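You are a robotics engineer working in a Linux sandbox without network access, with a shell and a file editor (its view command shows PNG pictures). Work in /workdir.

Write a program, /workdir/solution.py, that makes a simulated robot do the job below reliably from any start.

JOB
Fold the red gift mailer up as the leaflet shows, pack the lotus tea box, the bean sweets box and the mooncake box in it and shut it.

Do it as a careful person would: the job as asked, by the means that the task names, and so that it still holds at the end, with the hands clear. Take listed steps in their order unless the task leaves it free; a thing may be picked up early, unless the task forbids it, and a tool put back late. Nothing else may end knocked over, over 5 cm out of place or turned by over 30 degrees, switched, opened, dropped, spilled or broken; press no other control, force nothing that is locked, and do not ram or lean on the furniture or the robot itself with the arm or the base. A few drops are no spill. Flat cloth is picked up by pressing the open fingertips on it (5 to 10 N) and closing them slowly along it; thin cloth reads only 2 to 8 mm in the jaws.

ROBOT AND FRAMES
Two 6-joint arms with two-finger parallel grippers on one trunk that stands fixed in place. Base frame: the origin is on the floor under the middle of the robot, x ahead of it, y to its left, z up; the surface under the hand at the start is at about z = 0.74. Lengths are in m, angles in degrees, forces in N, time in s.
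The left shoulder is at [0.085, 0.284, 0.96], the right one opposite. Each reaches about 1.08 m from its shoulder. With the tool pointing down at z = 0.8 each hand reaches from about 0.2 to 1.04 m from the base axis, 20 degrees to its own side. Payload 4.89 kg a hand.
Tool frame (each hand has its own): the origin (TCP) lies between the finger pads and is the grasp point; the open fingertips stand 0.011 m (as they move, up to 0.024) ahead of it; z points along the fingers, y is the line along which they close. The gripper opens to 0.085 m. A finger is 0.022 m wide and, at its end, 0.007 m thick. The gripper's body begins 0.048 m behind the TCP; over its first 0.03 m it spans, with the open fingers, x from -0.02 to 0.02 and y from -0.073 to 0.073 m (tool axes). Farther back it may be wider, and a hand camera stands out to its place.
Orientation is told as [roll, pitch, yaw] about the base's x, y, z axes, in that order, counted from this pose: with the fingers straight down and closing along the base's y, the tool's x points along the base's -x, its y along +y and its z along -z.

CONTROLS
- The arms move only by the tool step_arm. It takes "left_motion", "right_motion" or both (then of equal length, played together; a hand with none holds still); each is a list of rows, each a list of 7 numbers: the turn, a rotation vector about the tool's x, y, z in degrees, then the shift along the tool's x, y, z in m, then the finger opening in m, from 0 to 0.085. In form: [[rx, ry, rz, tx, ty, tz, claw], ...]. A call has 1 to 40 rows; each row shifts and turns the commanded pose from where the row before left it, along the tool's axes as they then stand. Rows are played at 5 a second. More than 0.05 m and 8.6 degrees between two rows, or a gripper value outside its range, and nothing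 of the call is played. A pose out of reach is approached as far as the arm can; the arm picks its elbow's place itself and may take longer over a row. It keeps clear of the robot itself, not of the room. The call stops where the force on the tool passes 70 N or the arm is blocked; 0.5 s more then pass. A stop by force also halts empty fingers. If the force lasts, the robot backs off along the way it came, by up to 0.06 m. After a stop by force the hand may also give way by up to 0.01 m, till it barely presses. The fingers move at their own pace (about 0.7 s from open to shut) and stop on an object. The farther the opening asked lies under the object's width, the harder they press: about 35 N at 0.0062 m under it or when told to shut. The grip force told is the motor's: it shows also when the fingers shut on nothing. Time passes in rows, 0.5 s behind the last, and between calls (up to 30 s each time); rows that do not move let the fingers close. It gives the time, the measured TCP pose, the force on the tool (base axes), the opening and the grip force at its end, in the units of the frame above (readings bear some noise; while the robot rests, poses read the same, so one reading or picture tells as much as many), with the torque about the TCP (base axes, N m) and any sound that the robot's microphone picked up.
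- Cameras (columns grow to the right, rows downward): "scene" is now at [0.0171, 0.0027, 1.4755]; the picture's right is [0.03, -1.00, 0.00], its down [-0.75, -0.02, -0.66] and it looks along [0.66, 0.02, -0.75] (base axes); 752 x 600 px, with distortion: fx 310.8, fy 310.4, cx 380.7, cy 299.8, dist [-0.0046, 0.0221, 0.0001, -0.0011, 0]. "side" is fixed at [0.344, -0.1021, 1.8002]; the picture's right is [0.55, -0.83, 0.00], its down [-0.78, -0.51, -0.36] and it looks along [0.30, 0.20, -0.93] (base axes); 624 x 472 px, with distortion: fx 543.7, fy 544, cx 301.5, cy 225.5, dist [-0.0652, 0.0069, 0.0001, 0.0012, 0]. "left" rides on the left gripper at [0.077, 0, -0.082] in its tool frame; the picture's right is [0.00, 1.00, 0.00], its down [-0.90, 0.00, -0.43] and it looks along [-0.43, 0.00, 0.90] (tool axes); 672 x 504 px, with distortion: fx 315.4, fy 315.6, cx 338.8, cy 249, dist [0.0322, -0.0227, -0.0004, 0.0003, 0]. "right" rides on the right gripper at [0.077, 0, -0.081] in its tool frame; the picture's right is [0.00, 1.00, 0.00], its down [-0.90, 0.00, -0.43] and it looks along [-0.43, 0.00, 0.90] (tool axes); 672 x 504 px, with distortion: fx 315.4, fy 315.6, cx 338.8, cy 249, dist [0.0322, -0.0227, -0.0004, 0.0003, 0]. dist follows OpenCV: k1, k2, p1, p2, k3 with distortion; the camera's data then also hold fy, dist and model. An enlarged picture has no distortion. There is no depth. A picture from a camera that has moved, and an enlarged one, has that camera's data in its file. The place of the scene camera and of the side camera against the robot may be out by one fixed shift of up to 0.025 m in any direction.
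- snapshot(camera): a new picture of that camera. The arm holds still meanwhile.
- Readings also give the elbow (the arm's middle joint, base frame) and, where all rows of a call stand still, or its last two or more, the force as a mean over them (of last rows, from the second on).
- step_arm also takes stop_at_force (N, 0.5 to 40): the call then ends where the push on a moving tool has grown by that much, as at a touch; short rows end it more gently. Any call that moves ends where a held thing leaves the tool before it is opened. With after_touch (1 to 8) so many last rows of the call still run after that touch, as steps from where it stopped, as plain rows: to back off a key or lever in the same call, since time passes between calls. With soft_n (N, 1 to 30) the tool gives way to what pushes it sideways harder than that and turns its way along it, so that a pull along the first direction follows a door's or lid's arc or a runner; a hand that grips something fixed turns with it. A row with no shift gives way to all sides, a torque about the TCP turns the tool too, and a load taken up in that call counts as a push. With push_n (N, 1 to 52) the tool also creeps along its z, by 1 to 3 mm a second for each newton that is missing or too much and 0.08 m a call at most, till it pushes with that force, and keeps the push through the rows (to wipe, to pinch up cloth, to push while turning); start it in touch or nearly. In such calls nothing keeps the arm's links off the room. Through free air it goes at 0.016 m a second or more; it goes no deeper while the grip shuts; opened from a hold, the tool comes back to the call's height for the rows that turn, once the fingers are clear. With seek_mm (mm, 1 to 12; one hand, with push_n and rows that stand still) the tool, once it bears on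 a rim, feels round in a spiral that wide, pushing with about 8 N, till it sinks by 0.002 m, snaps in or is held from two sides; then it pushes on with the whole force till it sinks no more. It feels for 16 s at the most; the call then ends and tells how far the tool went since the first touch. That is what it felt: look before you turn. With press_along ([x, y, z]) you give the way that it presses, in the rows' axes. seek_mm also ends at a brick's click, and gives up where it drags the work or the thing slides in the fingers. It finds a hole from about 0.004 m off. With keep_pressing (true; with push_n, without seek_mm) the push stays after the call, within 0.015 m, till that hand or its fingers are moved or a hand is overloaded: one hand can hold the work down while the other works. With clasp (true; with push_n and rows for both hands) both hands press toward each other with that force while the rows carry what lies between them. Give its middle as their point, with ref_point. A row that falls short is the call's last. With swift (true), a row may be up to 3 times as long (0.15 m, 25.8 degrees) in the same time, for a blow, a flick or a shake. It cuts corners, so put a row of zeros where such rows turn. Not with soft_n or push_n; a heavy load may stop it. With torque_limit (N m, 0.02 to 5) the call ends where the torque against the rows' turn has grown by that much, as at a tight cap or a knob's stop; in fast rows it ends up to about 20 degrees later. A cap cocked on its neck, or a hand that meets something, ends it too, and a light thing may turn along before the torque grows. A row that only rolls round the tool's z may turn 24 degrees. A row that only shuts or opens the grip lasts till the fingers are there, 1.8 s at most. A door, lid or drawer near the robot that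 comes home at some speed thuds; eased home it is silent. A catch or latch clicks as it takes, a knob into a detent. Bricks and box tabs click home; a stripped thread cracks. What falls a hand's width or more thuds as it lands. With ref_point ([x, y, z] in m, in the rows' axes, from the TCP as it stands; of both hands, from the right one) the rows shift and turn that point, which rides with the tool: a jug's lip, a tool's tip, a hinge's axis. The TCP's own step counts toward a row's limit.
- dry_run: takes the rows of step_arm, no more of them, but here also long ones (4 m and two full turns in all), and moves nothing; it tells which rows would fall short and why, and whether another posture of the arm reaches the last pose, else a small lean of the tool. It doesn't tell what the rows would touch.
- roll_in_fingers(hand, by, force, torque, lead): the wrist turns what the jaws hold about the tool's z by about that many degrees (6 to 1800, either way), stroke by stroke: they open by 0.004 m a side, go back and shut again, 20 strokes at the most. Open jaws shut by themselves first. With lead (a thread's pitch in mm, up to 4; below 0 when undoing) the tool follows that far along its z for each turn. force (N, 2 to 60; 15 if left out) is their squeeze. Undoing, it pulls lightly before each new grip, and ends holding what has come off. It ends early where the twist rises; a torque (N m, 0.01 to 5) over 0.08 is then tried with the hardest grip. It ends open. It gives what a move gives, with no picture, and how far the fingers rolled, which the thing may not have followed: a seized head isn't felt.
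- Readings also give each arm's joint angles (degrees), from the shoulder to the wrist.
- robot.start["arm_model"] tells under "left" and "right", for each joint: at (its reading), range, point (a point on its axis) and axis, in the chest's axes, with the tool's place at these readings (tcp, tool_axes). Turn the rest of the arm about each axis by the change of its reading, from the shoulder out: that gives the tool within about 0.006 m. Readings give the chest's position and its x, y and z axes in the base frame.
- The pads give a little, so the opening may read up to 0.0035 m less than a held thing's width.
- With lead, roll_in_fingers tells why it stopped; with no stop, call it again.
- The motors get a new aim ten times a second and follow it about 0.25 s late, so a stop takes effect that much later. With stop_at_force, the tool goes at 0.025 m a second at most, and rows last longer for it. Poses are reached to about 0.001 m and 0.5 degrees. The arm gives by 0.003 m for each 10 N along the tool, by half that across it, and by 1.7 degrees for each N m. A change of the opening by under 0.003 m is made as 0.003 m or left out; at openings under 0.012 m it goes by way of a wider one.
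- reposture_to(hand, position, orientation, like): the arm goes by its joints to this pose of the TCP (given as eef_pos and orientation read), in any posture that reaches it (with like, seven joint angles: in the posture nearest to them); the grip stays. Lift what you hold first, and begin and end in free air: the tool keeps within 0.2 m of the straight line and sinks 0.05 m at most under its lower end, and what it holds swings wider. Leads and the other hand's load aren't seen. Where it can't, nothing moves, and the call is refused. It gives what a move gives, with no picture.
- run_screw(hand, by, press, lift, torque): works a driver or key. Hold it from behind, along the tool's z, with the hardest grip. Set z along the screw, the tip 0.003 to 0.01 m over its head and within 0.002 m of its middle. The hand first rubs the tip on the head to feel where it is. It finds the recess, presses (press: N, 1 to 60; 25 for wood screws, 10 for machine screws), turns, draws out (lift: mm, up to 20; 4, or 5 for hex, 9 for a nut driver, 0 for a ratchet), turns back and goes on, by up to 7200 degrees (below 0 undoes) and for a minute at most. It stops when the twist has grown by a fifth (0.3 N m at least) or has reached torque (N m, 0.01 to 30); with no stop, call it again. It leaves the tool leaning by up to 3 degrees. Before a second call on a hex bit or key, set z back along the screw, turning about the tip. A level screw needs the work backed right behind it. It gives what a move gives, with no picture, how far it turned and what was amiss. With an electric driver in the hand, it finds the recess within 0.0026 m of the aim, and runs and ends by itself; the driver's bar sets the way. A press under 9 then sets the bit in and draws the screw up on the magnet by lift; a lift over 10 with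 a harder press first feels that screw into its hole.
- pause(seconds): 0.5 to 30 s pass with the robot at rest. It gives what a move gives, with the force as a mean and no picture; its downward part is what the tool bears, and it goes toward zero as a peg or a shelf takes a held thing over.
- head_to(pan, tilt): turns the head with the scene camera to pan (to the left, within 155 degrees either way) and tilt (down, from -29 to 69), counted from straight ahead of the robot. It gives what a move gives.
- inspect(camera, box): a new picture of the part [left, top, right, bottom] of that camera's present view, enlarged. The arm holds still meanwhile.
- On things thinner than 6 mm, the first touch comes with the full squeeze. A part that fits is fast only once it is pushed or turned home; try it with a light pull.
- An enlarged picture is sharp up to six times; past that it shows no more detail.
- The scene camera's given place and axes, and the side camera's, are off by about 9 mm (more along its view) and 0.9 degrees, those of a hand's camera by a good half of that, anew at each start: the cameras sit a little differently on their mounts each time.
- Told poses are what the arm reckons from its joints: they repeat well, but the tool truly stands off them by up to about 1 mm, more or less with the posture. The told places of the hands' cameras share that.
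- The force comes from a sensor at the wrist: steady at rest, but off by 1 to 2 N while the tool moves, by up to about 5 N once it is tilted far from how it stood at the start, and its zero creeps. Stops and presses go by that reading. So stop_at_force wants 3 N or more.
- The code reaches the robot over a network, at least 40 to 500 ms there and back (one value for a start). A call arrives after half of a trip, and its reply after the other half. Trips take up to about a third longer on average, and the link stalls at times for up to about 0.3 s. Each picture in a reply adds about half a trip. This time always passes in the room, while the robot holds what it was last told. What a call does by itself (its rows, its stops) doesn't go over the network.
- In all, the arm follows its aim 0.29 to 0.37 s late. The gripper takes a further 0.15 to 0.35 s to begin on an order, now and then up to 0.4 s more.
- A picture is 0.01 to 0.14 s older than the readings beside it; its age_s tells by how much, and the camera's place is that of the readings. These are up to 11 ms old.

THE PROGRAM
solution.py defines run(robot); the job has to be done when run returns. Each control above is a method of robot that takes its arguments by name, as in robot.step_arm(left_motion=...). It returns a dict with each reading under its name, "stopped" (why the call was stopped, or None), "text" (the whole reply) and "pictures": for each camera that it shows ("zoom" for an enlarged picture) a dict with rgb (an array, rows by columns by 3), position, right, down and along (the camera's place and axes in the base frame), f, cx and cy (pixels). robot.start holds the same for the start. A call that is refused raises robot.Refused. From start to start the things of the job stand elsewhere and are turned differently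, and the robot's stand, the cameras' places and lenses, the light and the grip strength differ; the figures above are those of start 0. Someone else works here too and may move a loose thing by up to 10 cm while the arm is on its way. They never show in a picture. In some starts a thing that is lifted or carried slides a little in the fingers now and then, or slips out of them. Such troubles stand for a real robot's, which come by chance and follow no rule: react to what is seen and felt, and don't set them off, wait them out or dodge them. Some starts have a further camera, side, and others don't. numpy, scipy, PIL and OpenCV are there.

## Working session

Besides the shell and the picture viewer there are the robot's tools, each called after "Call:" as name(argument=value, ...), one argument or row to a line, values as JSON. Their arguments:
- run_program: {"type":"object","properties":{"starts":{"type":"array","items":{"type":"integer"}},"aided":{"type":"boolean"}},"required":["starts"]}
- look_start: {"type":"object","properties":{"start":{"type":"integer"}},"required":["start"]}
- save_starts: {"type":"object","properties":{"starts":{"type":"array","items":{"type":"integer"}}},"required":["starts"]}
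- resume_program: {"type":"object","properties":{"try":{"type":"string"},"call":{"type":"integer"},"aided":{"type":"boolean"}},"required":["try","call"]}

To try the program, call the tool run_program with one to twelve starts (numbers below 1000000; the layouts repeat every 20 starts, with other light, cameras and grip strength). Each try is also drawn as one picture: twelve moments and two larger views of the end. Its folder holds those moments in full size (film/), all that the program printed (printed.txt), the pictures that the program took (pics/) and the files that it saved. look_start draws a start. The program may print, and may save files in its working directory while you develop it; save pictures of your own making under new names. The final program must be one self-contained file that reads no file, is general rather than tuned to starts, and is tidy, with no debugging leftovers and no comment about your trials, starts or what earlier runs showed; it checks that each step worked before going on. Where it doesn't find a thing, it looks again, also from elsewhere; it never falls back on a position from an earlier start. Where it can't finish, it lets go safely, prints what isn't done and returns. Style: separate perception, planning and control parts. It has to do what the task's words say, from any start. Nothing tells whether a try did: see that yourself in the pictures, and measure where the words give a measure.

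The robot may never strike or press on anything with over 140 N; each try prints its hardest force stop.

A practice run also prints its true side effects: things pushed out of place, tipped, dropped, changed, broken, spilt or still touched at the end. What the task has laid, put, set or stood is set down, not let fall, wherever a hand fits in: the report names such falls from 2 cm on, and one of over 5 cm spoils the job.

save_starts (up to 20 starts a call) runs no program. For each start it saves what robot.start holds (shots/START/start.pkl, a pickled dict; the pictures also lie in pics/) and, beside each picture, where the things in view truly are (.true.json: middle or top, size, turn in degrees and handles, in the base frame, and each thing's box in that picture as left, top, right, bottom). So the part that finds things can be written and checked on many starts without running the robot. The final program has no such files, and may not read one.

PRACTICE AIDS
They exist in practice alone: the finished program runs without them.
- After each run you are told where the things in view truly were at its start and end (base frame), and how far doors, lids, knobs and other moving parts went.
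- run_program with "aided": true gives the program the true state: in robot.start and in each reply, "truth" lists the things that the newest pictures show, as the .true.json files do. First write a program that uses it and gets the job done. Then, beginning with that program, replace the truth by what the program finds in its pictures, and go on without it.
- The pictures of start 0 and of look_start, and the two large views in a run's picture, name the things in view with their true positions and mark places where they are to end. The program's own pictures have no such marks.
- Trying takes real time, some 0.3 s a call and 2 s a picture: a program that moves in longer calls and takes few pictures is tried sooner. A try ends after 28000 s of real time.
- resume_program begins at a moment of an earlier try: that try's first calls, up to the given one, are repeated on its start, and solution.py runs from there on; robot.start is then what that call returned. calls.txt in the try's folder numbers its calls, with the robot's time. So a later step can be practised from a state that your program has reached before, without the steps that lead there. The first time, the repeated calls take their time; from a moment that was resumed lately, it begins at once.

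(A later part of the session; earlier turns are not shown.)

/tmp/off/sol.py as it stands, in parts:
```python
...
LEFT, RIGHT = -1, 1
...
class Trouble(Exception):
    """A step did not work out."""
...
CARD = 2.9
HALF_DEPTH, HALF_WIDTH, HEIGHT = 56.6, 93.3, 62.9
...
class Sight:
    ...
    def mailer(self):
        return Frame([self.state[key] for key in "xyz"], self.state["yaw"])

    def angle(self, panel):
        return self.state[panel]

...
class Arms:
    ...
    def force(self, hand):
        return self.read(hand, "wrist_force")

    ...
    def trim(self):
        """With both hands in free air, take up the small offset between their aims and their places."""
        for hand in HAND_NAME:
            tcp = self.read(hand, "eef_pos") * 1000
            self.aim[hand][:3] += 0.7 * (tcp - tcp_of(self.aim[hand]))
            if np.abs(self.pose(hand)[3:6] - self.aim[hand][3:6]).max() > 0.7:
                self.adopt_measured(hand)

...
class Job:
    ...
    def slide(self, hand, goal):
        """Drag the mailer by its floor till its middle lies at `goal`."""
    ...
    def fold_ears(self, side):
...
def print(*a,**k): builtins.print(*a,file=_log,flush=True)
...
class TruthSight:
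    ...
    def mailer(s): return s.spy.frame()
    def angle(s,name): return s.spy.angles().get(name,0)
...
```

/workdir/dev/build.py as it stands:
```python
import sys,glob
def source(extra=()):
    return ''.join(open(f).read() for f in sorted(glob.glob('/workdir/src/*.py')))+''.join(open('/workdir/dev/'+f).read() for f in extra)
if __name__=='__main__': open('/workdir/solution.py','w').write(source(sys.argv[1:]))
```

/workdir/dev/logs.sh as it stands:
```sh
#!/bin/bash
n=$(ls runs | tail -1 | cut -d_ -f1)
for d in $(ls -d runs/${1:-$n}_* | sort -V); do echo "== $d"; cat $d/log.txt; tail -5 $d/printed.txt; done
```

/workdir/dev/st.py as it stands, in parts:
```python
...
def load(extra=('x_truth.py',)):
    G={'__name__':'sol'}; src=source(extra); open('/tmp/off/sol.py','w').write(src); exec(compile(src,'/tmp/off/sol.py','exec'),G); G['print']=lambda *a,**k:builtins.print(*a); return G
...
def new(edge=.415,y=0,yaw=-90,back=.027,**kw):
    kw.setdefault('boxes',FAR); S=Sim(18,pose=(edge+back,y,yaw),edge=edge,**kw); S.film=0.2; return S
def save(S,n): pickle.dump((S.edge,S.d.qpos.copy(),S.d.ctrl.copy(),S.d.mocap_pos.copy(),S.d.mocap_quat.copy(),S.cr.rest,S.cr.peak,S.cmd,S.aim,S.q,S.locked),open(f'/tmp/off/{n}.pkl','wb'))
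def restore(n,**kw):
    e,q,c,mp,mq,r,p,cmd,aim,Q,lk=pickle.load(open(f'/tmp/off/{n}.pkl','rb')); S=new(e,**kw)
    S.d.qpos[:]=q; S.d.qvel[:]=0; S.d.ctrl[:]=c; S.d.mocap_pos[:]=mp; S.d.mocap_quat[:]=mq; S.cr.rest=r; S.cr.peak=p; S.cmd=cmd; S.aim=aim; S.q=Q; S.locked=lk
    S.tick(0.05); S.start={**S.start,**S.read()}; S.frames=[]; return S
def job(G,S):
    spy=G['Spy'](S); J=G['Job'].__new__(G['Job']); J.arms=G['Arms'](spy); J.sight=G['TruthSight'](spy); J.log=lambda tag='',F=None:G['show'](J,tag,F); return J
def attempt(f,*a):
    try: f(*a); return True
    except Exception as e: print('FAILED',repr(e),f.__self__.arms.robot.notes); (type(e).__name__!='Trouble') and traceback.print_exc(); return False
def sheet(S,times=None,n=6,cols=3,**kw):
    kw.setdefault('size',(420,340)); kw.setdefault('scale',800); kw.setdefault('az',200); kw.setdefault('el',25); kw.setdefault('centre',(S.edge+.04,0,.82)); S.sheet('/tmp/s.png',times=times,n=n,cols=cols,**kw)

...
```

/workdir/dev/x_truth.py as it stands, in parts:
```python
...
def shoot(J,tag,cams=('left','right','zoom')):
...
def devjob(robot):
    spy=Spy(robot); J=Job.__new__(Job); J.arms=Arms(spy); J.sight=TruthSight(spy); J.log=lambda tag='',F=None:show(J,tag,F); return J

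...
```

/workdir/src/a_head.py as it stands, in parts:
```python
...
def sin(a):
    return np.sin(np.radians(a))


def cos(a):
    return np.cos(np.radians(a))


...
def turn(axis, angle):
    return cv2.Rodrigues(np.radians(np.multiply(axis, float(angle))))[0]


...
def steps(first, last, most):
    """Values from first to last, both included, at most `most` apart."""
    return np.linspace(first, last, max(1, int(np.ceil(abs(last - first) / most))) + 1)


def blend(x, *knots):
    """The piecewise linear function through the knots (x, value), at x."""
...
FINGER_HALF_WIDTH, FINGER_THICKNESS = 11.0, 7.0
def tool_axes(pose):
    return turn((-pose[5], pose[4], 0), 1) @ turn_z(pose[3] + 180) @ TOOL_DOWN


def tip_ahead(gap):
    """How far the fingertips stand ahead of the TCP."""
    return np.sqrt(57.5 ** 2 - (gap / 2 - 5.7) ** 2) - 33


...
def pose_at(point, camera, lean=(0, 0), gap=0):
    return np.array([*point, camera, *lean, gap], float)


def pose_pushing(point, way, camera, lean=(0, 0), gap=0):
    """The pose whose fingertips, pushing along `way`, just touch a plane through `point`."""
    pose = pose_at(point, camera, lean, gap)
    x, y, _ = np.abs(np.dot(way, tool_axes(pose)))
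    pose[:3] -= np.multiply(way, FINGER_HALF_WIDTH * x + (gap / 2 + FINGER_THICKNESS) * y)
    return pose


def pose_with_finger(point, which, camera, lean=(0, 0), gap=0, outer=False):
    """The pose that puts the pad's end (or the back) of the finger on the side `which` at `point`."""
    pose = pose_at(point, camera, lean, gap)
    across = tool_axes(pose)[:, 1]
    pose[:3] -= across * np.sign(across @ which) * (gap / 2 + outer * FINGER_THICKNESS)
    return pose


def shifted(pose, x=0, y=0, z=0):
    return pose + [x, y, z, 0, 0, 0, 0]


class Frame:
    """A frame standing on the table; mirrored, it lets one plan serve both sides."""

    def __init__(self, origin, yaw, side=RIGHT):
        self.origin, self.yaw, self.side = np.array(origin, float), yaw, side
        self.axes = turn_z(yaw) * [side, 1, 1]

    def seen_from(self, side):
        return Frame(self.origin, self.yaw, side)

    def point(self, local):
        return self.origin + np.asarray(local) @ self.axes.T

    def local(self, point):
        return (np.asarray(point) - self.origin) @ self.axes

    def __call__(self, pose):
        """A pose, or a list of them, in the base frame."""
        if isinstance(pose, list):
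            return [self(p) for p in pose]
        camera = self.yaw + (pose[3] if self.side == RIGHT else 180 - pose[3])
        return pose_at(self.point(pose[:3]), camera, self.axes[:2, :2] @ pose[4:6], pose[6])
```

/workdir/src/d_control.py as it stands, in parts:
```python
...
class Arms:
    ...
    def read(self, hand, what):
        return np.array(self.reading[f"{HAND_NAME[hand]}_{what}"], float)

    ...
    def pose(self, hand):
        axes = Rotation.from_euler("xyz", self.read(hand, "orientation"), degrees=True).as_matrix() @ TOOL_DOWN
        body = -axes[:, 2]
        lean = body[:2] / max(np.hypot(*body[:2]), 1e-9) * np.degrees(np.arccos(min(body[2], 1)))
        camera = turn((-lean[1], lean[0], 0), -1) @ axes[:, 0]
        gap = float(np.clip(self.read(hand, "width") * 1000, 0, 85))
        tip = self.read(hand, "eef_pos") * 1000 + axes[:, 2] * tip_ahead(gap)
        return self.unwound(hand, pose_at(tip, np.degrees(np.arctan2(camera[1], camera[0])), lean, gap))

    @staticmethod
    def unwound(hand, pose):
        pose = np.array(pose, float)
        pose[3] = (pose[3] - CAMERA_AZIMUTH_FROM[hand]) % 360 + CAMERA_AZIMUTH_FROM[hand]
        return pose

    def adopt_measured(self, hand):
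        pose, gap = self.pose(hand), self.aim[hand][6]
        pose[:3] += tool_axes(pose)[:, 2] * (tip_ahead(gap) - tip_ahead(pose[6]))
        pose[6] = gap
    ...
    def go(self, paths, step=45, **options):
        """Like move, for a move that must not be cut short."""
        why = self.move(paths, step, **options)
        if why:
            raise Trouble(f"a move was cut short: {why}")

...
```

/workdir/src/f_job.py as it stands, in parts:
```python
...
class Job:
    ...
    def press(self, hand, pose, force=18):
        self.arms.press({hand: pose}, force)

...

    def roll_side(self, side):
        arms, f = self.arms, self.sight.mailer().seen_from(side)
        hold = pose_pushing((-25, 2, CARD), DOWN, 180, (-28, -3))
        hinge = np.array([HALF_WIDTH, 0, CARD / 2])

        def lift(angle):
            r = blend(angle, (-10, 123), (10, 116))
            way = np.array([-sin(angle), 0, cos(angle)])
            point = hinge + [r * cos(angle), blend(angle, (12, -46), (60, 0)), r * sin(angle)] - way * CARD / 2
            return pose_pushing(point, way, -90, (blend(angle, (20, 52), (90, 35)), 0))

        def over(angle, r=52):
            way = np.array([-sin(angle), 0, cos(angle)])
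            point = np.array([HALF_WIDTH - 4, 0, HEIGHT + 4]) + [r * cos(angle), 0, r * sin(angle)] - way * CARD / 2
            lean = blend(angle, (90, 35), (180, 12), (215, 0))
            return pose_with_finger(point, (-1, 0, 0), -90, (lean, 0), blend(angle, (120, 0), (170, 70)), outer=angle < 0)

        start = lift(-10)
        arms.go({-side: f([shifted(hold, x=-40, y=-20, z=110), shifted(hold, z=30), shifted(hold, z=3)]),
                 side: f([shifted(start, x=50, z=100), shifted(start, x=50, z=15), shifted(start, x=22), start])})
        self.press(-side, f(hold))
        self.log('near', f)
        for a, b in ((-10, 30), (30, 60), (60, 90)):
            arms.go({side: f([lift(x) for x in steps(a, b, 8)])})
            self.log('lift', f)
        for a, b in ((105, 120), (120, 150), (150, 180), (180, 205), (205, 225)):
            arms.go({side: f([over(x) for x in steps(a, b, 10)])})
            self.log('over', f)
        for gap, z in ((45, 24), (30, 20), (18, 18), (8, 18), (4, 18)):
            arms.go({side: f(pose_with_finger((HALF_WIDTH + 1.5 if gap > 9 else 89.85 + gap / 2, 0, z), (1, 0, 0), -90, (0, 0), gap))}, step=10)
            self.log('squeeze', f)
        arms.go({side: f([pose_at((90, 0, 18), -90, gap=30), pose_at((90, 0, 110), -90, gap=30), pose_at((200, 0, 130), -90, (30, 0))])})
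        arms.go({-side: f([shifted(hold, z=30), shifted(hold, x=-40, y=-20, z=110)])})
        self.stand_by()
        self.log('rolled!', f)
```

```bash
cd /workdir; python3 - <<'E'
s=open('src/a_head.py').read()
s=s.replace('''class Frame:''','''def swung(pose, pivot, axis, angle):
    """The pose, turned as a whole about the level axis through `pivot`."""
    swing = turn(axis, angle)
    return pose_from(pivot + swing @ (pose[:3] - pivot), swing @ tool_axes(pose), pose[6])


def pose_from(point, axes, gap):
    body = -axes[:, 2]
    lean = body[:2] / max(np.hypot(*body[:2]), 1e-9) * np.degrees(np.arccos(min(body[2], 1)))
    camera = turn((-lean[1], lean[0], 0), -1) @ axes[:, 0]
    return pose_at(point, np.degrees(np.arctan2(camera[1], camera[0])), lean, gap)


def with_gap(pose, gap):
    return np.array([*pose[:6], gap])


class Frame:''')
open('src/a_head.py','w').write(s)
s=open('src/d_control.py').read()
a=s.index("        body = -axes[:, 2]"); b=s.index("    @staticmethod\n    def unwound")
s=s[:a]+'''        gap = float(np.clip(self.read(hand, "width") * 1000, 0, 85))
        tip = self.read(hand, "eef_pos") * 1000 + axes[:, 2] * tip_ahead(gap)
        return self.unwound(hand, pose_from(tip, axes, gap))

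'''+s[b:]
open('src/d_control.py','w').write(s)
s=open('src/f_job.py').read()
s=s[:s.index("    def roll_side(self, side):")]+'''    def roll_side(self, side):
        arms, f = self.arms, self.sight.mailer().seen_from(side)
        hinge = np.array([HALF_WIDTH, 0, CARD / 2])
        grip = pose_at((-30, -HALF_DEPTH, 34), 180, (-25, 0))

        def leaning(pose):
            return swung(pose, np.array([0, -HALF_DEPTH, CARD / 2]), (1, 0, 0), 90 - self.sight.angle("front wall"))

        def tilted(angle):
            return swung(grip, np.array([-HALF_WIDTH, 0, 0]), (0, -1, 0), angle)

        def lift(angle):
            r = blend(angle, (0, 119), (20, 114))
            way = np.array([-sin(angle), 0, cos(angle)])
            point = hinge + [r * cos(angle), -8, r * sin(angle)] - way * CARD / 2
            return pose_pushing(point, way, -90, (blend(angle, (20, 58), (90, 35)), 0))

        def over(angle, r=52):
            way = np.array([-sin(angle), 0, cos(angle)])
            point = np.array([HALF_WIDTH - 4, 0, HEIGHT + 4]) + [r * cos(angle), 0, r * sin(angle)] - way * CARD / 2
            lean = blend(angle, (90, 35), (180, 12), (215, 0))
            return pose_with_finger(point, (-1, 0, 0), -90, (lean, 0), blend(angle, (120, 0), (170, 70)))

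        start, ready = lift(8), with_gap(grip, 24)
        arms.go({-side: f([leaning(shifted(ready, x=-40, z=100)), leaning(shifted(ready, x=-20, z=45)), leaning(ready)]),
                 side: f([shifted(start, x=40, z=100), shifted(start, x=34, z=20), shifted(start, x=32)])})
        arms.go({-side: f(leaning(grip))})
        self.log('pinch', f)
        arms.go({-side: f([grip, tilted(3), tilted(6)])}, step=8)
        self.log('tilt', f)
        arms.go({side: f(start)}, step=15)
        arms.go({side: f([lift(a) for a in (14, 20, 26, 32)]), -side: f([tilted(4), tilted(2), grip, shifted(grip, z=-2)])})
        self.log('under', f)
        for a, b in ((32, 60), (60, 90)):
            arms.go({side: f([lift(x) for x in steps(a, b, 8)])})
            self.log('lift', f)
        for a, b in ((105, 120), (120, 150), (150, 180), (180, 205), (205, 225)):
            arms.go({side: f([over(x) for x in steps(a, b, 10)])})
            self.log('over', f)
        self.squeeze(side, ((45, 24), (30, 20)))

    def squeeze(self, side, gaps):
        arms, f = self.arms, self.sight.mailer().seen_from(side)
        for gap, z in gaps:
            arms.go({side: f(pose_with_finger((HALF_WIDTH + 1.5 if gap > 9 else 89.85 + gap / 2, 0, z), (1, 0, 0), -90, (0, 0), gap))}, step=10)
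            self.log('squeeze', f)

    def hold_ears(self, side):
        arms, f = self.arms, self.sight.mailer().seen_from(side)
        grip = arms.aim[-side]
        arms.go({-side: [with_gap(grip, 30), shifted(with_gap(grip, 30), z=55)]})

        def on_ears(lean):
            y, z = HALF_DEPTH + 49.4 * sin(lean) - 45 * cos(lean), CARD / 2 + 49.4 * cos(lean) + 45 * sin(lean)
            return pose_at((-94, 0, z), 180, (0, 0), 2 * (y - FINGER_THICKNESS))

        arms.go({-side: f([shifted(on_ears(15), z=30), shifted(on_ears(15), z=6)])})
        for lean in (15, 10, 5, 0):
            arms.go({-side: f(on_ears(lean))}, step=5)
            self.log('ears', f)
'''
open('src/f_job.py','w').write(s)
E
cat > /tmp/t1.py <<'E'
import sys; sys.path.insert(0,'/workdir/dev')
from st import *
G=load(); S=new(.38,back=.08); J=job(G,S); t=time.time()
L=J.log; J.log=lambda tag='',F=None: L(tag,F) if tag.endswith('!') else 0
attempt(J.raise_back_wall); save(S,'bw'); 
attempt(J.raise_front_wall); save(S,'fw')
attempt(J.slide,-1,np.array([580,0,740]))
attempt(J.fold_ears,1); attempt(J.fold_ears,-1); save(S,'ears'); print(time.time()-t)
E
cat > /tmp/t4.py <<'E'
import sys; sys.path.insert(0,'/workdir/dev')
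from st import *
G=load(); S=restore('ears'); J=job(G,S); J.log('!')
attempt(J.roll_side,1); save(S,'r1'); attempt(J.hold_ears,1); attempt(J.squeeze,1,((18,18),(8,18),(4,18))); print(S.events); sheet(S,n=12,cols=4,centre=(.58,0,.82),size=(330,280),scale=620)
E
python3 /tmp/t1.py; python3 /tmp/t4.py
```

```text
#15 done! t35 L -172,-68,170.1 F-0,-0,0 w85 | R 167,-75,170.2 F-0,0,0 w85 @68,1,-91 bw74 lid3
#26 done! t62 L -170,-54,169.7 F-0,-0,0 w85 | R 169,-61,170.0 F-0,-0,0 w85 @71,1,-92 fw79 bw74 lid3 TOUCH rlink/fw:0.8
#41 ear! t95 L -25,1,8.3 F-0,-1,15 | R 197,-33,95.6 F0,-0,-0 @202,0,-94 fw79 bw74 lid3 rfe83 NEAR lcpl/fw:1 NEAR lcpl/fw:3
#46 ear! t108 L -25,1,8.3 F-1,-0,15 | R 198,34,96.3 F0,-0,0 @202,1,-94 fw79 bw74 lid3 rfe83 rbe82 TOUCH lcpl/lid:1.2 NEAR rdrv/rlw:5 rcpl/rlw:3 ldrv/lid:1 lcpl/lid:0 NEAR ldrv/lid:4 lcpl/lid:3
#56 ear! t131 L 198,-32,95.5 F0,0,-0 | R -25,-0,8.3 F-0,-0,17 @202,0,-94 fw79 bw74 lid3 rfe83 rbe82 lfe83 TOUCH rcpl/fw:0.1 NEAR rcpl/fw:0 NEAR rcpl/fw:2
#61 ear! t143 L 199,35,95.3 F-0,0,-0 | R -25,-0,8.3 F-0,0,17 @203,0,-95 fw79 bw75 lid3 rfe83 rbe82 lfe83 lbe81 TOUCH rcpl/lid:1.5 NEAR ldrv/llw:5 lcpl/llw:3 rdrv/lid:1 rcpl/lid:0 NEAR rdrv/lid:4 rcpl/lid:3
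11.70824670791626
#0 ! t0 L -170,-60,170.3 F-0,0,-0 w85 | R 170,-60,169.6 F0,-0,0 w85 @203,0,-95 fw79 bw74 lid3 rfe83 rbe82 lfe83 lbe81
#2 pinch t5 L -30,-62,32.7 F-0,1,3 w3 | R 242,-8,9.9 F0,-0,0 @203,-0,-94  NEAR rdrv/table:4 rcpl/table:3
#3 tilt t7 L -34,-56,40.1 F0,-0,0 w3 | R 242,-8,9.9 F0,0,0 @203,1,-94 tilt5 fw90 low5 NEAR rdrv/table:4 rcpl/table:3
#5 under t10 L -31,-57,33.0 F-1,-0,3 w3 | R 195,-8,54.8 F2,0,0 @203,1,-94 row25 rwt10 riw10 low0 NEAR rdrv/table:4 rcpl/table:3
#6 lift t12 L -31,-57,32.6 F-2,-0,3 w3 | R 158,-8,96.0 F1,0,0 @203,0,-94 rfe87 row53 rwt9 riw8
#7 lift t13 L -31,-57,32.4 F-1,-1,4 w3 | R 101,-8,116.3 F1,0,1 @203,0,-95 rfe89 rbe87 row82
#8 over t15 L -31,-57,32.2 F-2,-1,3 w3 | R 65,0,112.7 F2,0,2 @203,1,-94 rbe91 row90 rwt19 riw16
#9 over t16 L -30,-57,32.3 F-0,0,2 w3 | R 64,-0,87.6 F-0,-1,2 w42 @203,0,-94 rbe88 row84 rwt49 riw21
#10 over t18 L -30,-57,32.2 F0,-0,2 w3 | R 71,-0,62.1 F-0,-0,2 w70 @203,0,-94 rwt69 riw26
#11 over t19 L -30,-57,32.2 F2,1,2 w3 | R 76,-1,44.6 F-2,-0,2 w70 @203,-0,-95 row86 rwt59 riw59
#12 over t21 L -29,-56,32.0 F3,0,1 w3 | R 85,0,32.0 F-3,-0,1 w70 @203,-1,-95 rwt56 riw79
#13 squeeze t22 L -31,-57,32.0 F1,-1,1 w3 | R 72,-0,24.9 F0,0,4 w46 @202,-0,-95 bw76 rbe91 row89 rwt54 riw87
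#14 squeeze t23 L -31,-57,32.0 F-1,-1,2 w3 | R 79,0,22.0 F-0,-0,6 w31 @203,1,-94 rbe89 rwt52 riw104
#17 ears t27 L -94,0,60.9 F0,0,-0 w38 | R 81,0,20.8 F0,0,2 w30 @203,1,-95 fw80 bw79 rwt56 riw100
#18 ears t28 L -95,0,57.8 F-0,-0,0 w28 | R 81,0,20.7 F1,0,1 w30 @203,1,-95 
#19 ears t29 L -94,0,55.8 F-0,-0,5 w18 | R 81,0,20.7 F0,-0,1 w30 @203,1,-95 rwt58 riw98
#20 ears t30 L -94,0,50.3 F-0,0,1 w9 | R 81,0,20.7 F0,0,1 w30 @203,1,-95 
#21 squeeze t31 L -94,0,50.2 F-0,-0,1 w9 | R 85,0,18.7 F-1,0,3 w19 @203,2,-95 riw110
#22 squeeze t32 L -94,0,49.8 F-2,0,-0 w8 | R 90,-0,18.4 F2,0,-0 w9 @202,1,-95 bw81 rwt61 riw118
#23 squeeze t33 L -94,0,50.2 F-1,1,-1 w9 | R 90,0,17.4 F1,-0,0 w8 @203,1,-95 rwt57 riw124
[]
```

View /tmp/s.png

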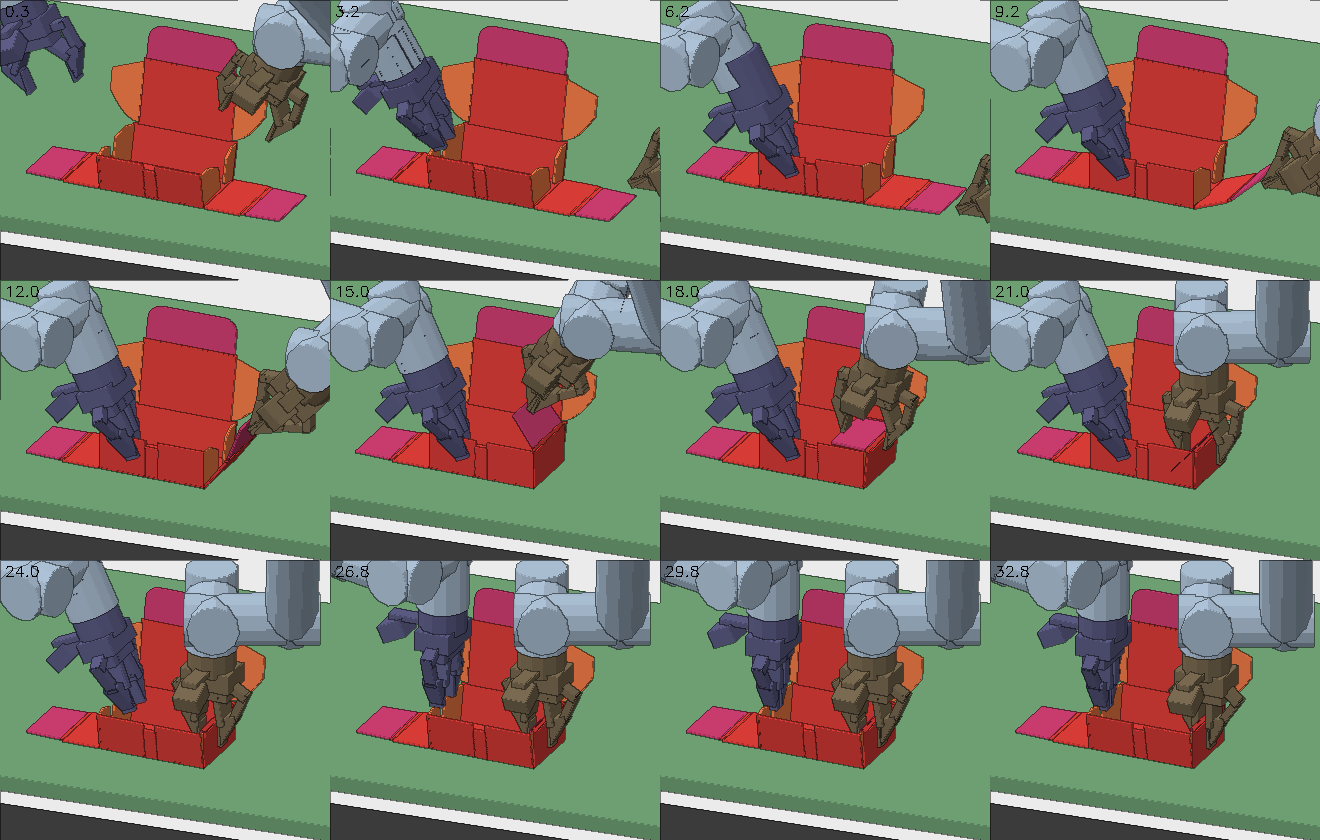

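```bash
cd /workdir; cat > dev/x3.py <<'E'
def run(robot):
    J=devjob(robot); old=J.stand_by
    def sb(): old(); shoot(J,'sb',('left','right')); J.log('standby!')
    J.stand_by=sb; J.arms.trim()
    try:
        J.slide(LEFT,np.array([580,0,740]))
        J.fold_ears(LEFT)
        J.roll_side(RIGHT)
        shoot(J,'sq',('left','right'))
        J.squeeze(RIGHT,((18,18),(12,18),(8,18),(4,18)))
        shoot(J,'sq',('left','right'))
    except Trouble as e: J.log('TROUBLE '+str(e))
E
python3 dev/build.py x_truth.py x3.py; sed -n 60,66p runs/014_start18/calls.txt
```

```text
60 138.3 s pause
61 141.1 s step_arm
62 142.9 s step_arm
63 146.6 s step_arm
64 147.0 s snapshot
65 147.6 s snapshot
66 152.2 s step_arm
```

Call:
resume_program(
  try="014_start18",
  call=63,
  aided=true,
)

```text
start 18: the program ran to its end; ended at 236 s after 38 calls; force stops 1, the hardest at 80 N; side effects: gift box front is still touched; gift box right roll is still touched; gift box right inner is still touched; picture: runs/016_start18/film.png
truly, at the start (base frame, m): red gift mailer middle [0.619, -0.025, 0.741], turned -83.0 degrees; lotus tea box middle [0.548, -0.388, 0.75], turned -63.0 degrees; red gift mailer inside top [0.623, -0.024, 0.743], turned -83.0 degrees; bean sweets box middle [0.614, 0.307, 0.749], turned -77.0 degrees; mooncake box middle [0.768, 0.234, 0.751], turned -139.0 degrees; red gift mailer right inner wall middle [0.642, -0.218, 0.741], turned to 0.0 degrees (shut 90.0, open 0.0); red gift mailer right wall top middle [0.638, -0.184, 0.741], turned to 0.0 degrees (shut 90.0, open 0.0); red gift mailer left inner wall middle [0.597, 0.168, 0.741], turned to 0.0 degrees (shut 90.0, open 0.0); red gift mailer right outer wall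 middle [0.634, -0.149, 0.741], turned to -0.0 degrees (shut 90.0, open 0.0); red gift mailer right front ear middle [0.547, -0.149, 0.741], turned to -0.0 degrees (shut 90.0, open 0.0); red gift mailer left wall top middle [0.601, 0.134, 0.741], turned to 0.0 degrees (shut 90.0, open 0.0); red gift mailer right back ear middle [0.719, -0.129, 0.741], turned to 0.0 degrees (shut 90.0, open 0.0); red gift mailer left outer wall middle [0.605, 0.099, 0.741], turned to -0.0 degrees (shut 90.0, open 0.0); red gift mailer left front ear middle [0.52, 0.079, 0.741], turned to -0.0 degrees (shut 90.0, open 0.0); red gift mailer left back ear middle [0.692, 0.1, 0.741], turned to 0.0 degrees (shut 90.0, open 0.0); red gift mailer right lid wing middle [0.805, -0.109, 0.741], turned to 0.0 degrees (shut 90.0, open 0.0)
truly, at the end (base frame, m): red gift mailer middle [0.582, 0.008, 0.742], turned -83.0 degrees; lotus tea box middle [0.548, -0.388, 0.75], turned -63.0 degrees; red gift mailer inside top [0.586, 0.008, 0.743], turned -83.0 degrees; bean sweets box middle [0.614, 0.307, 0.749], turned -77.0 degrees; mooncake box middle [0.768, 0.234, 0.751], turned -139.0 degrees; red gift mailer right inner wall middle [0.595, -0.104, 0.832], turned to 4.9 degrees (shut 90.0, open 0.0); red gift mailer right wall top middle [0.597, -0.116, 0.799], turned to 45.0 degrees (shut 90.0, open 0.0); red gift mailer right outer wall middle [0.595, -0.101, 0.769], turned to 60.2 degrees (shut 90.0, open 0.0); red gift mailer front wall middle [0.526, 0.001, 0.773], turned to 89.9 degrees (shut 90.0, open 0.0); red gift mailer right front ear middle [0.561, -0.087, 0.772], turned to 87.3 degrees (shut 90.0, open 0.0); red gift mailer right back ear middle [0.635, -0.08, 0.778], turned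 to 82.8 degrees (shut 90.0, open 0.0); red gift mailer left front ear middle [0.539, 0.095, 0.773], turned to 85.1 degrees (shut 90.0, open 0.0); red gift mailer right lid wing middle [0.688, -0.086, 0.854], turned to 0.0 degrees (shut 90.0, open 0.0); red gift mailer left back ear middle [0.613, 0.105, 0.779], turned to 82.8 degrees (shut 90.0, open 0.0); red gift mailer left outer wall middle [0.567, 0.132, 0.743], turned to 0.7 degrees (shut 90.0, open 0.0); red gift mailer back wall middle [0.648, 0.015, 0.772], turned to 71.4 degrees (shut 90.0, open 0.0)
truly, parts that move: red gift mailer right inner wall turns from 90 (shut) to 0 (open) degrees: 0 at the start, 0 to 13.6 on the way, 4.9 at the end; red gift mailer right wall top turns from 90 (shut) to 0 (open) degrees: 0 at the start, 0 to 61.6 on the way, 45 at the end; red gift mailer left inner wall turns from 90 (shut) to 0 (open) degrees: 0 at the start, 0 to 0 on the way, 0 at the end; red gift mailer right outer wall turns from 90 (shut) to 0 (open) degrees: -0 at the start, -0 to 90.4 on the way, 60.2 at the end; red gift mailer right front ear turns from 90 (shut) to 0 (open) degrees: -0 at the start, -5.7 to 144.2 on the way, 87.3 at the end; red gift mailer left wall top turns from 90 (shut) to 0 (open) degrees: 0 at the start, 0 to 1 on the way, 0.1 at the end; red gift mailer right back ear turns from 90 (shut) to 0 (open) degrees: 0 at the start, -1.2 to 144.1 on the way, 82.8 at the end; red gift mailer left outer wall turns from 90 (shut) to 0 (open) degrees: -0 at the start, -0 to 5.6 on the way, 0.7 at the end
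```

```bash
cd /workdir; bash dev/logs.sh 016; tail -22 runs/016_start18/calls.txt | tr '\n' ';'
```

```text
== runs/016_start18
#4 slid t157 L -4,10,5.0 F-1,-4,10 | R 151,-180,169.9 F0,-1,0 w85 @203,-5,-84 rfe83 rbe83 fw77 bw69
#5 slid t158 L -5,10,4.9 F2,0,9 | R 155,-178,169.9 F0,-1,0 w85 @201,-1,-84 
#9 standby! t164 L -170,-60,170.5 F-1,-0,1 w85 | R 170,-60,169.8 F0,-1,0 w85 @200,0,-84 rfe83 rbe83 fw77 bw69
#12 near t173 L 117,-91,15.8 F1,-0,2 | R -24,0,7.9 F0,-4,15 @200,0,-84 
#13 fold t176 L 93,-23,16.5 F2,-1,2 | R -25,0,7.9 F-0,-3,15 @201,0,-85 lfe95 fw84
#14 fold t178 L 67,-30,16.4 F2,1,2 | R -25,0,7.9 F-0,-4,15 @201,0,-85 lfe148 fw76
#16 ear! t186 L 198,-33,96.1 F1,-0,2 | R -25,1,7.9 F-1,-3,15 @201,0,-85 lfe85 rfe83 rbe83 fw75 bw69
#17 near t188 L 117,95,16.7 F1,-0,2 | R -25,0,7.9 F0,-4,16 @201,0,-85 
#18 fold t192 L 91,26,15.8 F4,-0,2 | R -25,1,8.0 F0,-4,16 @201,0,-85 bw85 lbe96
#19 fold t194 L 64,33,15.9 F4,-1,2 | R -25,1,8.0 F0,-5,16 @201,0,-85 bw75 lbe145
#21 ear! t201 L 199,37,96.8 F3,-0,2 | R -25,1,8.0 F-1,-4,16 @201,0,-85 lfe85 rfe83 rbe83 fw75 bw72 lbe144
#25 standby! t207 L -170,-60,170.0 F-0,0,1 w85 | R 170,-59,170.0 F0,-0,0 w85 @201,-1,-85 lfe85 rfe83 rbe83 fw75 bw72 lbe83
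#27 pinch t215 L -31,-65,33.2 F-1,-0,1 w3 | R 243,-7,10.5 F2,-2,2 @201,-1,-85 
#28 tilt t217 L -35,-57,40.6 F-1,-0,2 w3 | R 243,-7,10.5 F1,-2,2 @201,-1,-85 tilt6 low6 fw90
#30 under t221 L -31,-57,34.5 F1,-0,6 w3 | R 195,-8,54.9 F2,-1,0 @201,-1,-85 rwt8 riw7 row28 low1
#31 lift t223 L -31,-57,34.3 F1,0,6 w3 | R 158,-8,96.5 F2,-1,0 @201,-1,-85 rfe86 row54
#32 lift t225 L -32,-57,34.1 F-0,-1,8 w3 | R 101,-7,116.8 F2,-1,1 @201,-1,-85 rfe89 rbe87 row83
#33 over t226 L -32,-56,34.1 F-1,-0,7 w3 | R 65,1,113.5 F3,-1,1 @202,0,-85 rwt20 riw14 rbe92 row90
#34 over t228 L -31,-56,34.1 F-2,-1,7 w3 | R 66,1,89.2 F2,0,3 w42 @202,0,-85 riw4
#35 over t230 L -31,-57,34.0 F-1,-1,8 w3 | R 73,1,69.5 F5,-4,18 w71 @201,-1,-85 rwt17 rbe84 row77
#36 over t232 L -31,-57,34.0 F-2,1,5 w3 | R 81,1,60.2 F13,-8,33 w73 @201,-1,-85 rwt30 riw12 row68
#37 over t234 L -35,-57,34.8 F-16,-1,9 w3 | R 94,3,45.1 F23,-3,27 w75 @201,5,-84 rfe86 rwt62 riw7 row46
#38 TROUBLE a move was cut short: stopped in row 3 (right hand): the force on the tool passed its limit at 80 N (the readings are from after the stop); the commanded pose is now the measured one t236 L -31,-57,34.7 F-3,0,3 w3 | R 96,0,53.7 F-0,1,3 w52 @202,8,-83 rwt40 riw3 row64 stops so far: 1, the hardest at 80 N stopped in row 3 (right hand): the force on the tool passed its limit at 80 N (the readings are from after the stop); the commanded pose is now the measured one
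80 188.5 s step_arm;81 192.0 s step_arm;82 194.1 s step_arm;83 198.0 s pause;84 200.9 s step_arm;85 202.8 s step_arm;86 206.6 s step_arm;87 207.0 s snapshot;88 207.6 s snapshot;89 213.2 s step_arm;90 215.2 s step_arm;91 217.4 s step_arm;92 219.0 s step_arm;93 220.9 s step_arm;94 222.9 s step_arm;95 224.9 s step_arm;96 226.5 s step_arm;97 228.4 s step_arm;98 230.3 s step_arm;99 232.2 s step_arm;100 234.4 s step_arm;101 236.0 s step_arm;
```

View /workdir/runs/016_start18/film.png

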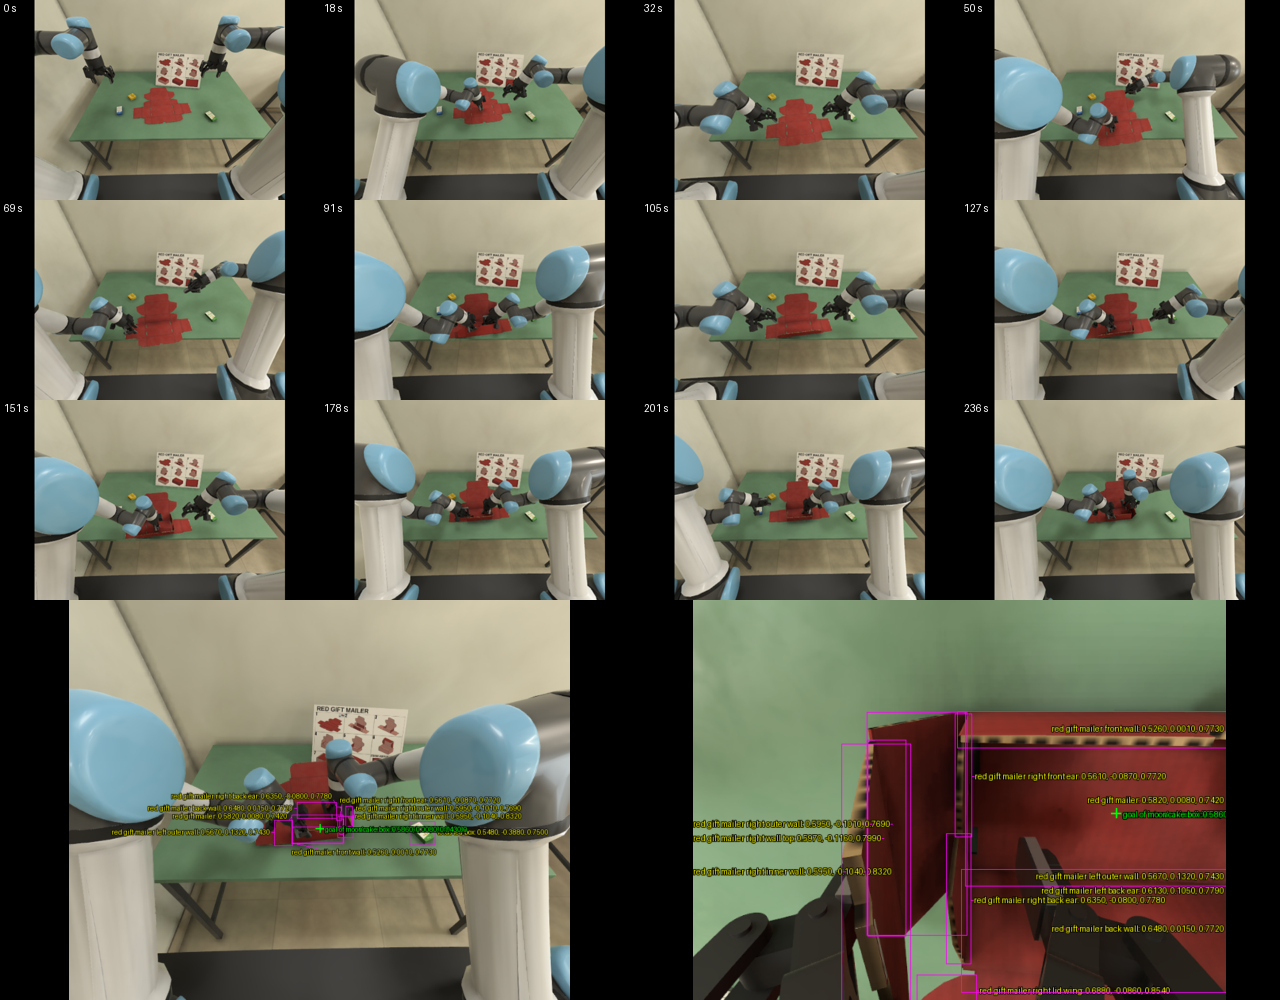

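```bash
cd /workdir; python3 - <<'E'
s=open('src/f_job.py').read()
s=s[:s.index("    def roll_side(self, side):")]+'''    def stand_walls_upright(self, side):
        """Press both ears of one side down with the two fingertips, which rights both walls."""
        arms, f = self.arms, self.sight.mailer().seen_from(side)
        leans = np.array([90 - self.sight.angle(wall) for wall in ("front wall", "back wall")])

        def on_ears(share):
            y, z = (HALF_DEPTH + 53.3 * sin(leans * share) - 38 * cos(leans * share),
                    CARD / 2 + 53.3 * cos(leans * share) + 38 * sin(leans * share))
            return pose_at((93, (y[1] - y[0]) / 2, z.mean()), 0, (0, 0), y.sum() - 2 * FINGER_THICKNESS)

        arms.go({side: f([shifted(on_ears(1), x=20, z=70), shifted(on_ears(1), z=8)])})
        for share in (1, .75, .5, .25, 0):
            arms.go({side: f(on_ears(share))}, step=5)
            self.log('ears', f)

    def roll_side(self, side, first):
        arms, f = self.arms, self.sight.mailer().seen_from(side)
        hinge = np.array([HALF_WIDTH, 0, CARD / 2])
        grip = pose_at((-90, 7, 16), -90, (0, -22))

        def tilted(angle):
            return swung(grip, np.array([-HALF_WIDTH, 0, 0]), (0, -1, 0), angle)

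        def lift(angle):
            r = blend(angle, (0, 119), (20, 112), (90, 106))
            way = np.array([-sin(angle), 0, cos(angle)])
            point = hinge + [r * cos(angle), 0, r * sin(angle)] - way * CARD / 2
            return pose_pushing(point, way, -90, (blend(angle, (20, 56), (90, 35)), 0), blend(angle, (40, 0), (90, 60)))

        def over(angle, r=41):
            way = np.array([-sin(angle), 0, cos(angle)])
            point = np.array([HALF_WIDTH - 5, 0, HEIGHT + 3]) + [r * cos(angle), 0, r * sin(angle)] - way * CARD / 2
            pose = pose_with_finger(point, (-1, 0, 0), -90, (blend(angle, (90, 35), (180, 8), (215, 0)), 0), 60)
            return shifted(pose, *-tool_axes(pose)[:, 1] * np.sign(-tool_axes(pose)[0, 1]) * blend(angle, (150, 7), (190, 0)))

        ready = with_gap(grip, 30)
        if first == 'fw':
            grip = pose_at((-30, -HALF_DEPTH, 34), 180, (-25, 0)); ready = with_gap(grip, 24)
            def leaning(pose):
                return swung(pose, np.array([0, -HALF_DEPTH, CARD / 2]), (1, 0, 0), 90 - self.sight.angle("front wall"))
            arms.go({-side: f([leaning(shifted(ready, x=-40, z=100)), leaning(shifted(ready, x=-20, z=45)), leaning(ready), leaning(grip)])})
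            arms.go({-side: f(grip)})
        else:
            if first:
                self.stand_walls_upright(side)
            arms.go({-side: f([shifted(ready, y=-40, z=110), shifted(ready, y=-24, z=60), ready])})
            arms.go({-side: f(grip)})
        self.log('pinch', f)
        start = lift(8)
        arms.go({side: [shifted(arms.aim[side], z=25), *f([shifted(start, x=34, z=90), shifted(start, x=34, z=20), shifted(start, x=32)])]})
        self.log('aside', f)
        arms.go({-side: f([tilted(3), tilted(6)])}, step=8)
        self.log('tilt', f)
        arms.go({side: f(start)}, step=15)
        arms.go({side: f([lift(a) for a in (14, 20, 26, 32)]), -side: f([tilted(4), tilted(2), grip, grip])})
        self.log('under', f)
        for a, b in ((32, 60), (60, 90)):
            arms.go({side: f([lift(x) for x in steps(a, b, 6)])})
            self.log('lift', f)
        for a, b in ((105, 120), (120, 150), (150, 180), (180, 200), (200, 220)):
            arms.go({side: f([over(x) for x in steps(a, b, 10)])})
            self.log('over', f)
            if abs(arms.force(side)[2]) > 25: raise Trouble('force')
        self.squeeze(side, ((45, 28), (32, 24), (20, 22), (12, 22)))

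    def squeeze(self, side, gaps):
        arms, f = self.arms, self.sight.mailer().seen_from(side)
        for gap, z in gaps:
            arms.go({side: f(pose_with_finger((HALF_WIDTH + 1.5 if gap > 9 else 89.85 + gap / 2, 0, z), (1, 0, 0), -90, (0, 0), gap))}, step=10)
            self.log('squeeze', f)
'''
open('src/f_job.py','w').write(s)
E
cat > /tmp/t4.py <<'E'
import sys; sys.path.insert(0,'/workdir/dev')
from st import *
G=load(); S=restore('ears'); J=job(G,S); J.log('!')
attempt(J.roll_side,1,True); save(S,'r1');  attempt(J.squeeze,1,((8,22),(8,18))); print(S.events); sheet(S,n=12,cols=4,centre=(.58,0,.82),size=(330,280),scale=620)
E
python3 /tmp/t4.py
```

```text
#0 ! t0 L -170,-60,170.3 F-0,0,-0 w85 | R 170,-60,169.6 F0,-0,0 w85 @203,0,-95 fw79 bw74 lid3 rfe83 rbe82 lfe83 lbe81
#2 ears t5 L -170,-60,170.3 F-0,0,-0 w85 | R 93,3,62.7 F0,-1,2 w50 @203,0,-94 
#3 ears t6 L -170,-60,170.3 F-0,0,0 w85 | R 93,2,60.7 F0,-0,1 w43 @203,-0,-94 bw79
#4 ears t7 L -170,-60,170.3 F-0,0,0 w85 | R 93,2,59.6 F-0,-1,2 w36 @203,-0,-94 
#5 ears t8 L -170,-60,170.3 F0,-0,0 w85 | R 93,1,58.3 F0,1,5 w29 @204,-0,-94 
#6 ears t9 L -170,-60,170.3 F0,-0,0 w85 | R 93,1,56.9 F1,2,8 w23 @203,-0,-94 
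#8 pinch t13 L -90,7,15.8 F-0,0,1 w3 | R 93,1,56.7 F1,1,7 w23 @203,-0,-94 fw81 lfe90 lbe90
#9 aside t18 L -90,7,15.8 F0,0,0 w3 | R 241,-0,10.2 F-0,-0,-0 @203,-0,-94 
#10 tilt t19 L -92,7,16.2 F-0,-0,0 w3 | R 241,-0,10.2 F-0,-0,0 @203,1,-94 tilt6 low6
#12 under t22 L -90,7,15.7 F-1,0,1 w3 | R 192,0,53.3 F1,0,-1 @203,0,-95 row27 rwt9 riw8 low0
#13 lift t24 L -90,7,15.7 F-1,-0,0 w3 | R 165,-0,85.1 F1,-0,-1 w24 @203,0,-95 row53 rwt8 riw7
#14 lift t26 L -90,7,15.6 F-1,0,0 w3 | R 125,0,107.3 F1,-0,-0 w60 @203,0,-94 rfe88 rbe88 row82
#15 over t27 L -91,7,15.6 F-1,0,0 w3 | R 103,0,86.6 F2,-0,2 w60 @203,1,-95 rfe92 rbe92 row91 rwt19 riw15
#16 over t28 L -91,7,15.6 F-1,-0,0 w3 | R 89,0,77.2 F2,0,2 w60 @203,1,-95 rfe94 rbe94 rwt44 riw17
#17 over t30 L -91,7,15.7 F-2,-0,1 w3 | R 79,-1,63.9 F2,0,3 w60 @203,1,-95 rfe102 rbe101 rwt67 riw21
#18 over t31 L -91,7,15.6 F-2,0,0 w3 | R 79,1,52.9 F1,-0,4 w60 @203,1,-95 rfe100 rwt70 riw39
#19 over t33 L -90,7,15.5 F-0,-0,0 w3 | R 86,1,41.7 F-0,-0,4 w60 @203,0,-95 rfe89 rbe89 row87 riw62
#20 squeeze t34 L -90,7,15.4 F-0,-0,0 w3 | R 72,-0,29.4 F2,0,4 w46 @203,0,-95 rfe94 rbe94 row90 rwt67 riw69
#21 squeeze t35 L -90,7,15.3 F-2,0,-2 w3 | R 79,1,25.0 F1,-0,4 w33 @204,1,-94 rfe91 rbe91 riw86
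#22 squeeze t36 L -90,7,15.2 F-2,-0,-1 w3 | R 85,0,23.4 F1,-0,4 w21 @203,1,-95 rfe89 rbe90 rwt65 riw101
#23 squeeze t37 L -90,7,15.1 F-0,-0,-2 w3 | R 89,0,22.8 F1,0,2 w13 @203,0,-95 bw81 riw111
#24 squeeze t38 L -90,7,15.0 F-2,0,-2 w3 | R 90,-0,22.5 F1,-0,2 w9 @203,1,-95 riw115
#25 squeeze t39 L -90,7,15.0 F-2,-0,-2 w3 | R 90,-0,19.9 F3,-0,6 w9 @203,1,-95 
[]
```

```bash
cd /workdir; python3 - <<'E'
s=open('src/f_job.py').read()
a=s.index("        def on_ears(share):"); b=s.index("    def roll_side(self, side, first):")
s=s[:a]+'''        def on_ears(share):
            y, z = (HALF_DEPTH + 56.6 * sin(leans * share) - 32 * cos(leans * share),
                    CARD / 2 + 56.6 * cos(leans * share) + 32 * sin(leans * share))
            return pose_at((92, (y[1] - y[0]) / 2, z.mean()), 0, (0, 0), y.sum() - 2 * FINGER_THICKNESS)

        arms.go({side: f([shifted(on_ears(1), x=20, z=70), shifted(on_ears(1), z=8)])})
        self.press(side, f(on_ears(1)), 10)
        self.log('ears', f)
        depth = f(on_ears(1))[2] - arms.aim[side][2]
        for share in (.8, .6, .4, .25, .1):
            arms.go({side: f(shifted(on_ears(share), z=-depth))}, step=5)
            self.log('ears', f)

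'''+s[b:]
open('src/f_job.py','w').write(s)
E
python3 /tmp/t4.py
```

```text
#0 ! t0 L -170,-60,170.3 F-0,0,-0 w85 | R 170,-60,169.6 F0,-0,0 w85 @203,0,-95 fw79 bw74 lid3 rfe83 rbe82 lfe83 lbe81
#3 ears t6 L -170,-60,170.3 F-0,0,0 w85 | R 92,2,63.7 F0,-2,9 w63 @203,0,-94 rfe80
#4 ears t7 L -170,-60,170.3 F-0,0,0 w85 | R 92,2,62.9 F0,-2,8 w57 @203,0,-94 bw78 rfe83
#5 ears t8 L -170,-60,170.3 F0,-0,0 w85 | R 92,2,61.9 F0,-1,10 w51 @203,0,-94 bw82 NEAR rdrv/rlw:6 rcpl/lid:5 rcpl/rlw:5
#6 ears t9 L -170,-60,170.3 F0,-0,0 w85 | R 92,1,60.5 F0,0,10 w46 @203,0,-94 fw81 bw84 lid1 TOUCH rcpl/rlw:0.5 NEAR rdrv/lid:1 rdrv/rlw:1 rcpl/lid:1 rcpl/rlw:0
#7 ears t10 L -170,-60,170.3 F0,-0,0 w85 | R 91,1,59.8 F0,1,9 w42 @203,0,-94 fw83 bw86 lid-1 TOUCH rcpl/rlw:0.6 NEAR rdrv/lid:1 rdrv/rlw:1 rcpl/lid:1 rcpl/rlw:0
#8 ears t11 L -170,-60,170.3 F-0,-0,0 w85 | R 92,1,58.7 F1,3,8 w38 @203,0,-94 fw84 TOUCH rcpl/rlw:1.0 NEAR rdrv/lid:1 rdrv/rlw:1 rcpl/rlw:0
#10 pinch t15 L -90,7,15.9 F0,0,0 w3 | R 92,0,58.6 F0,2,9 w38 @203,0,-94 lid1 lfe90 lbe90 TOUCH rcpl/rlw:0.9 NEAR rdrv/lid:1 rdrv/rlw:1 rcpl/lid:1 rcpl/rlw:0 TOUCH rcpl/rlw:0.3 NEAR rdrv/lid:1 rdrv/rlw:1 rcpl/lid:1 rcpl/rlw:0
#11 aside t20 L -90,7,15.9 F0,-0,0 w3 | R 242,0,10.3 F-0,-0,-0 @203,0,-94 bw84 lid4 TOUCH rcpl/rlw:0.3 NEAR rdrv/lid:1 rcpl/lid:2 rcpl/rlw:0 rdrv/rlw:5
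#12 tilt t21 L -92,7,16.2 F0,-0,2 w3 | R 242,0,10.3 F-0,0,0 @203,1,-94 tilt6 low6
#14 under t24 L -90,7,15.8 F-1,0,1 w3 | R 192,0,52.9 F1,-0,-0 @203,0,-95 row27 rwt10 riw9 low0
#15 lift t26 L -90,7,15.7 F-1,0,1 w3 | R 165,0,85.4 F1,-0,-0 w24 @203,0,-95 row53 rwt8 riw6
#16 lift t28 L -90,7,15.7 F-1,0,0 w3 | R 125,0,107.1 F1,-0,-0 w60 @202,0,-95 rfe88 rbe88 row82
#17 over t29 L -90,7,15.7 F-2,-0,1 w3 | R 103,-1,86.3 F2,-0,2 w60 @202,1,-95 rfe90 rbe90 row90 rwt19 riw15
#18 over t31 L -91,7,15.7 F-2,1,1 w3 | R 89,0,77.7 F3,-0,2 w60 @203,1,-94 rwt45 riw17
#19 over t32 L -91,7,15.8 F-2,0,1 w3 | R 80,1,63.7 F2,-0,3 w60 @203,1,-94 rwt72
#20 over t34 L -91,7,15.7 F-2,0,1 w3 | R 79,-0,52.6 F1,0,4 w60 @203,1,-94 rwt85 riw23
#21 over t35 L -90,7,15.3 F0,0,-1 w3 | R 86,1,41.4 F-1,-0,3 w60 @203,-0,-94 rwt90 riw38
#22 squeeze t36 L -90,7,15.2 F0,0,-1 w3 | R 72,0,29.1 F0,-0,3 w45 @203,-0,-94 rfe92 rbe92 riw45
#23 squeeze t37 L -90,7,15.3 F-1,0,-1 w3 | R 79,0,25.2 F-0,0,3 w32 @203,0,-94 rfe89 rbe89 riw60
#24 squeeze t38 L -90,7,15.3 F-1,0,-1 w3 | R 84,-0,22.8 F-0,-0,3 w21 @203,0,-94 riw75
#25 squeeze t39 L -90,7,15.3 F-0,-1,-1 w3 | R 88,-0,22.6 F1,0,0 w13 @203,-0,-94 riw86
#26 squeeze t40 L -90,7,15.4 F-1,-0,-1 w3 | R 90,1,22.5 F0,0,1 w10 @203,0,-94 riw90 sound: click
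#27 squeeze t41 L -90,7,15.3 F-0,-0,-1 w3 | R 90,0,20.7 F1,1,10 w10 @203,0,-95 
[(39.0, 'right locked')]
```

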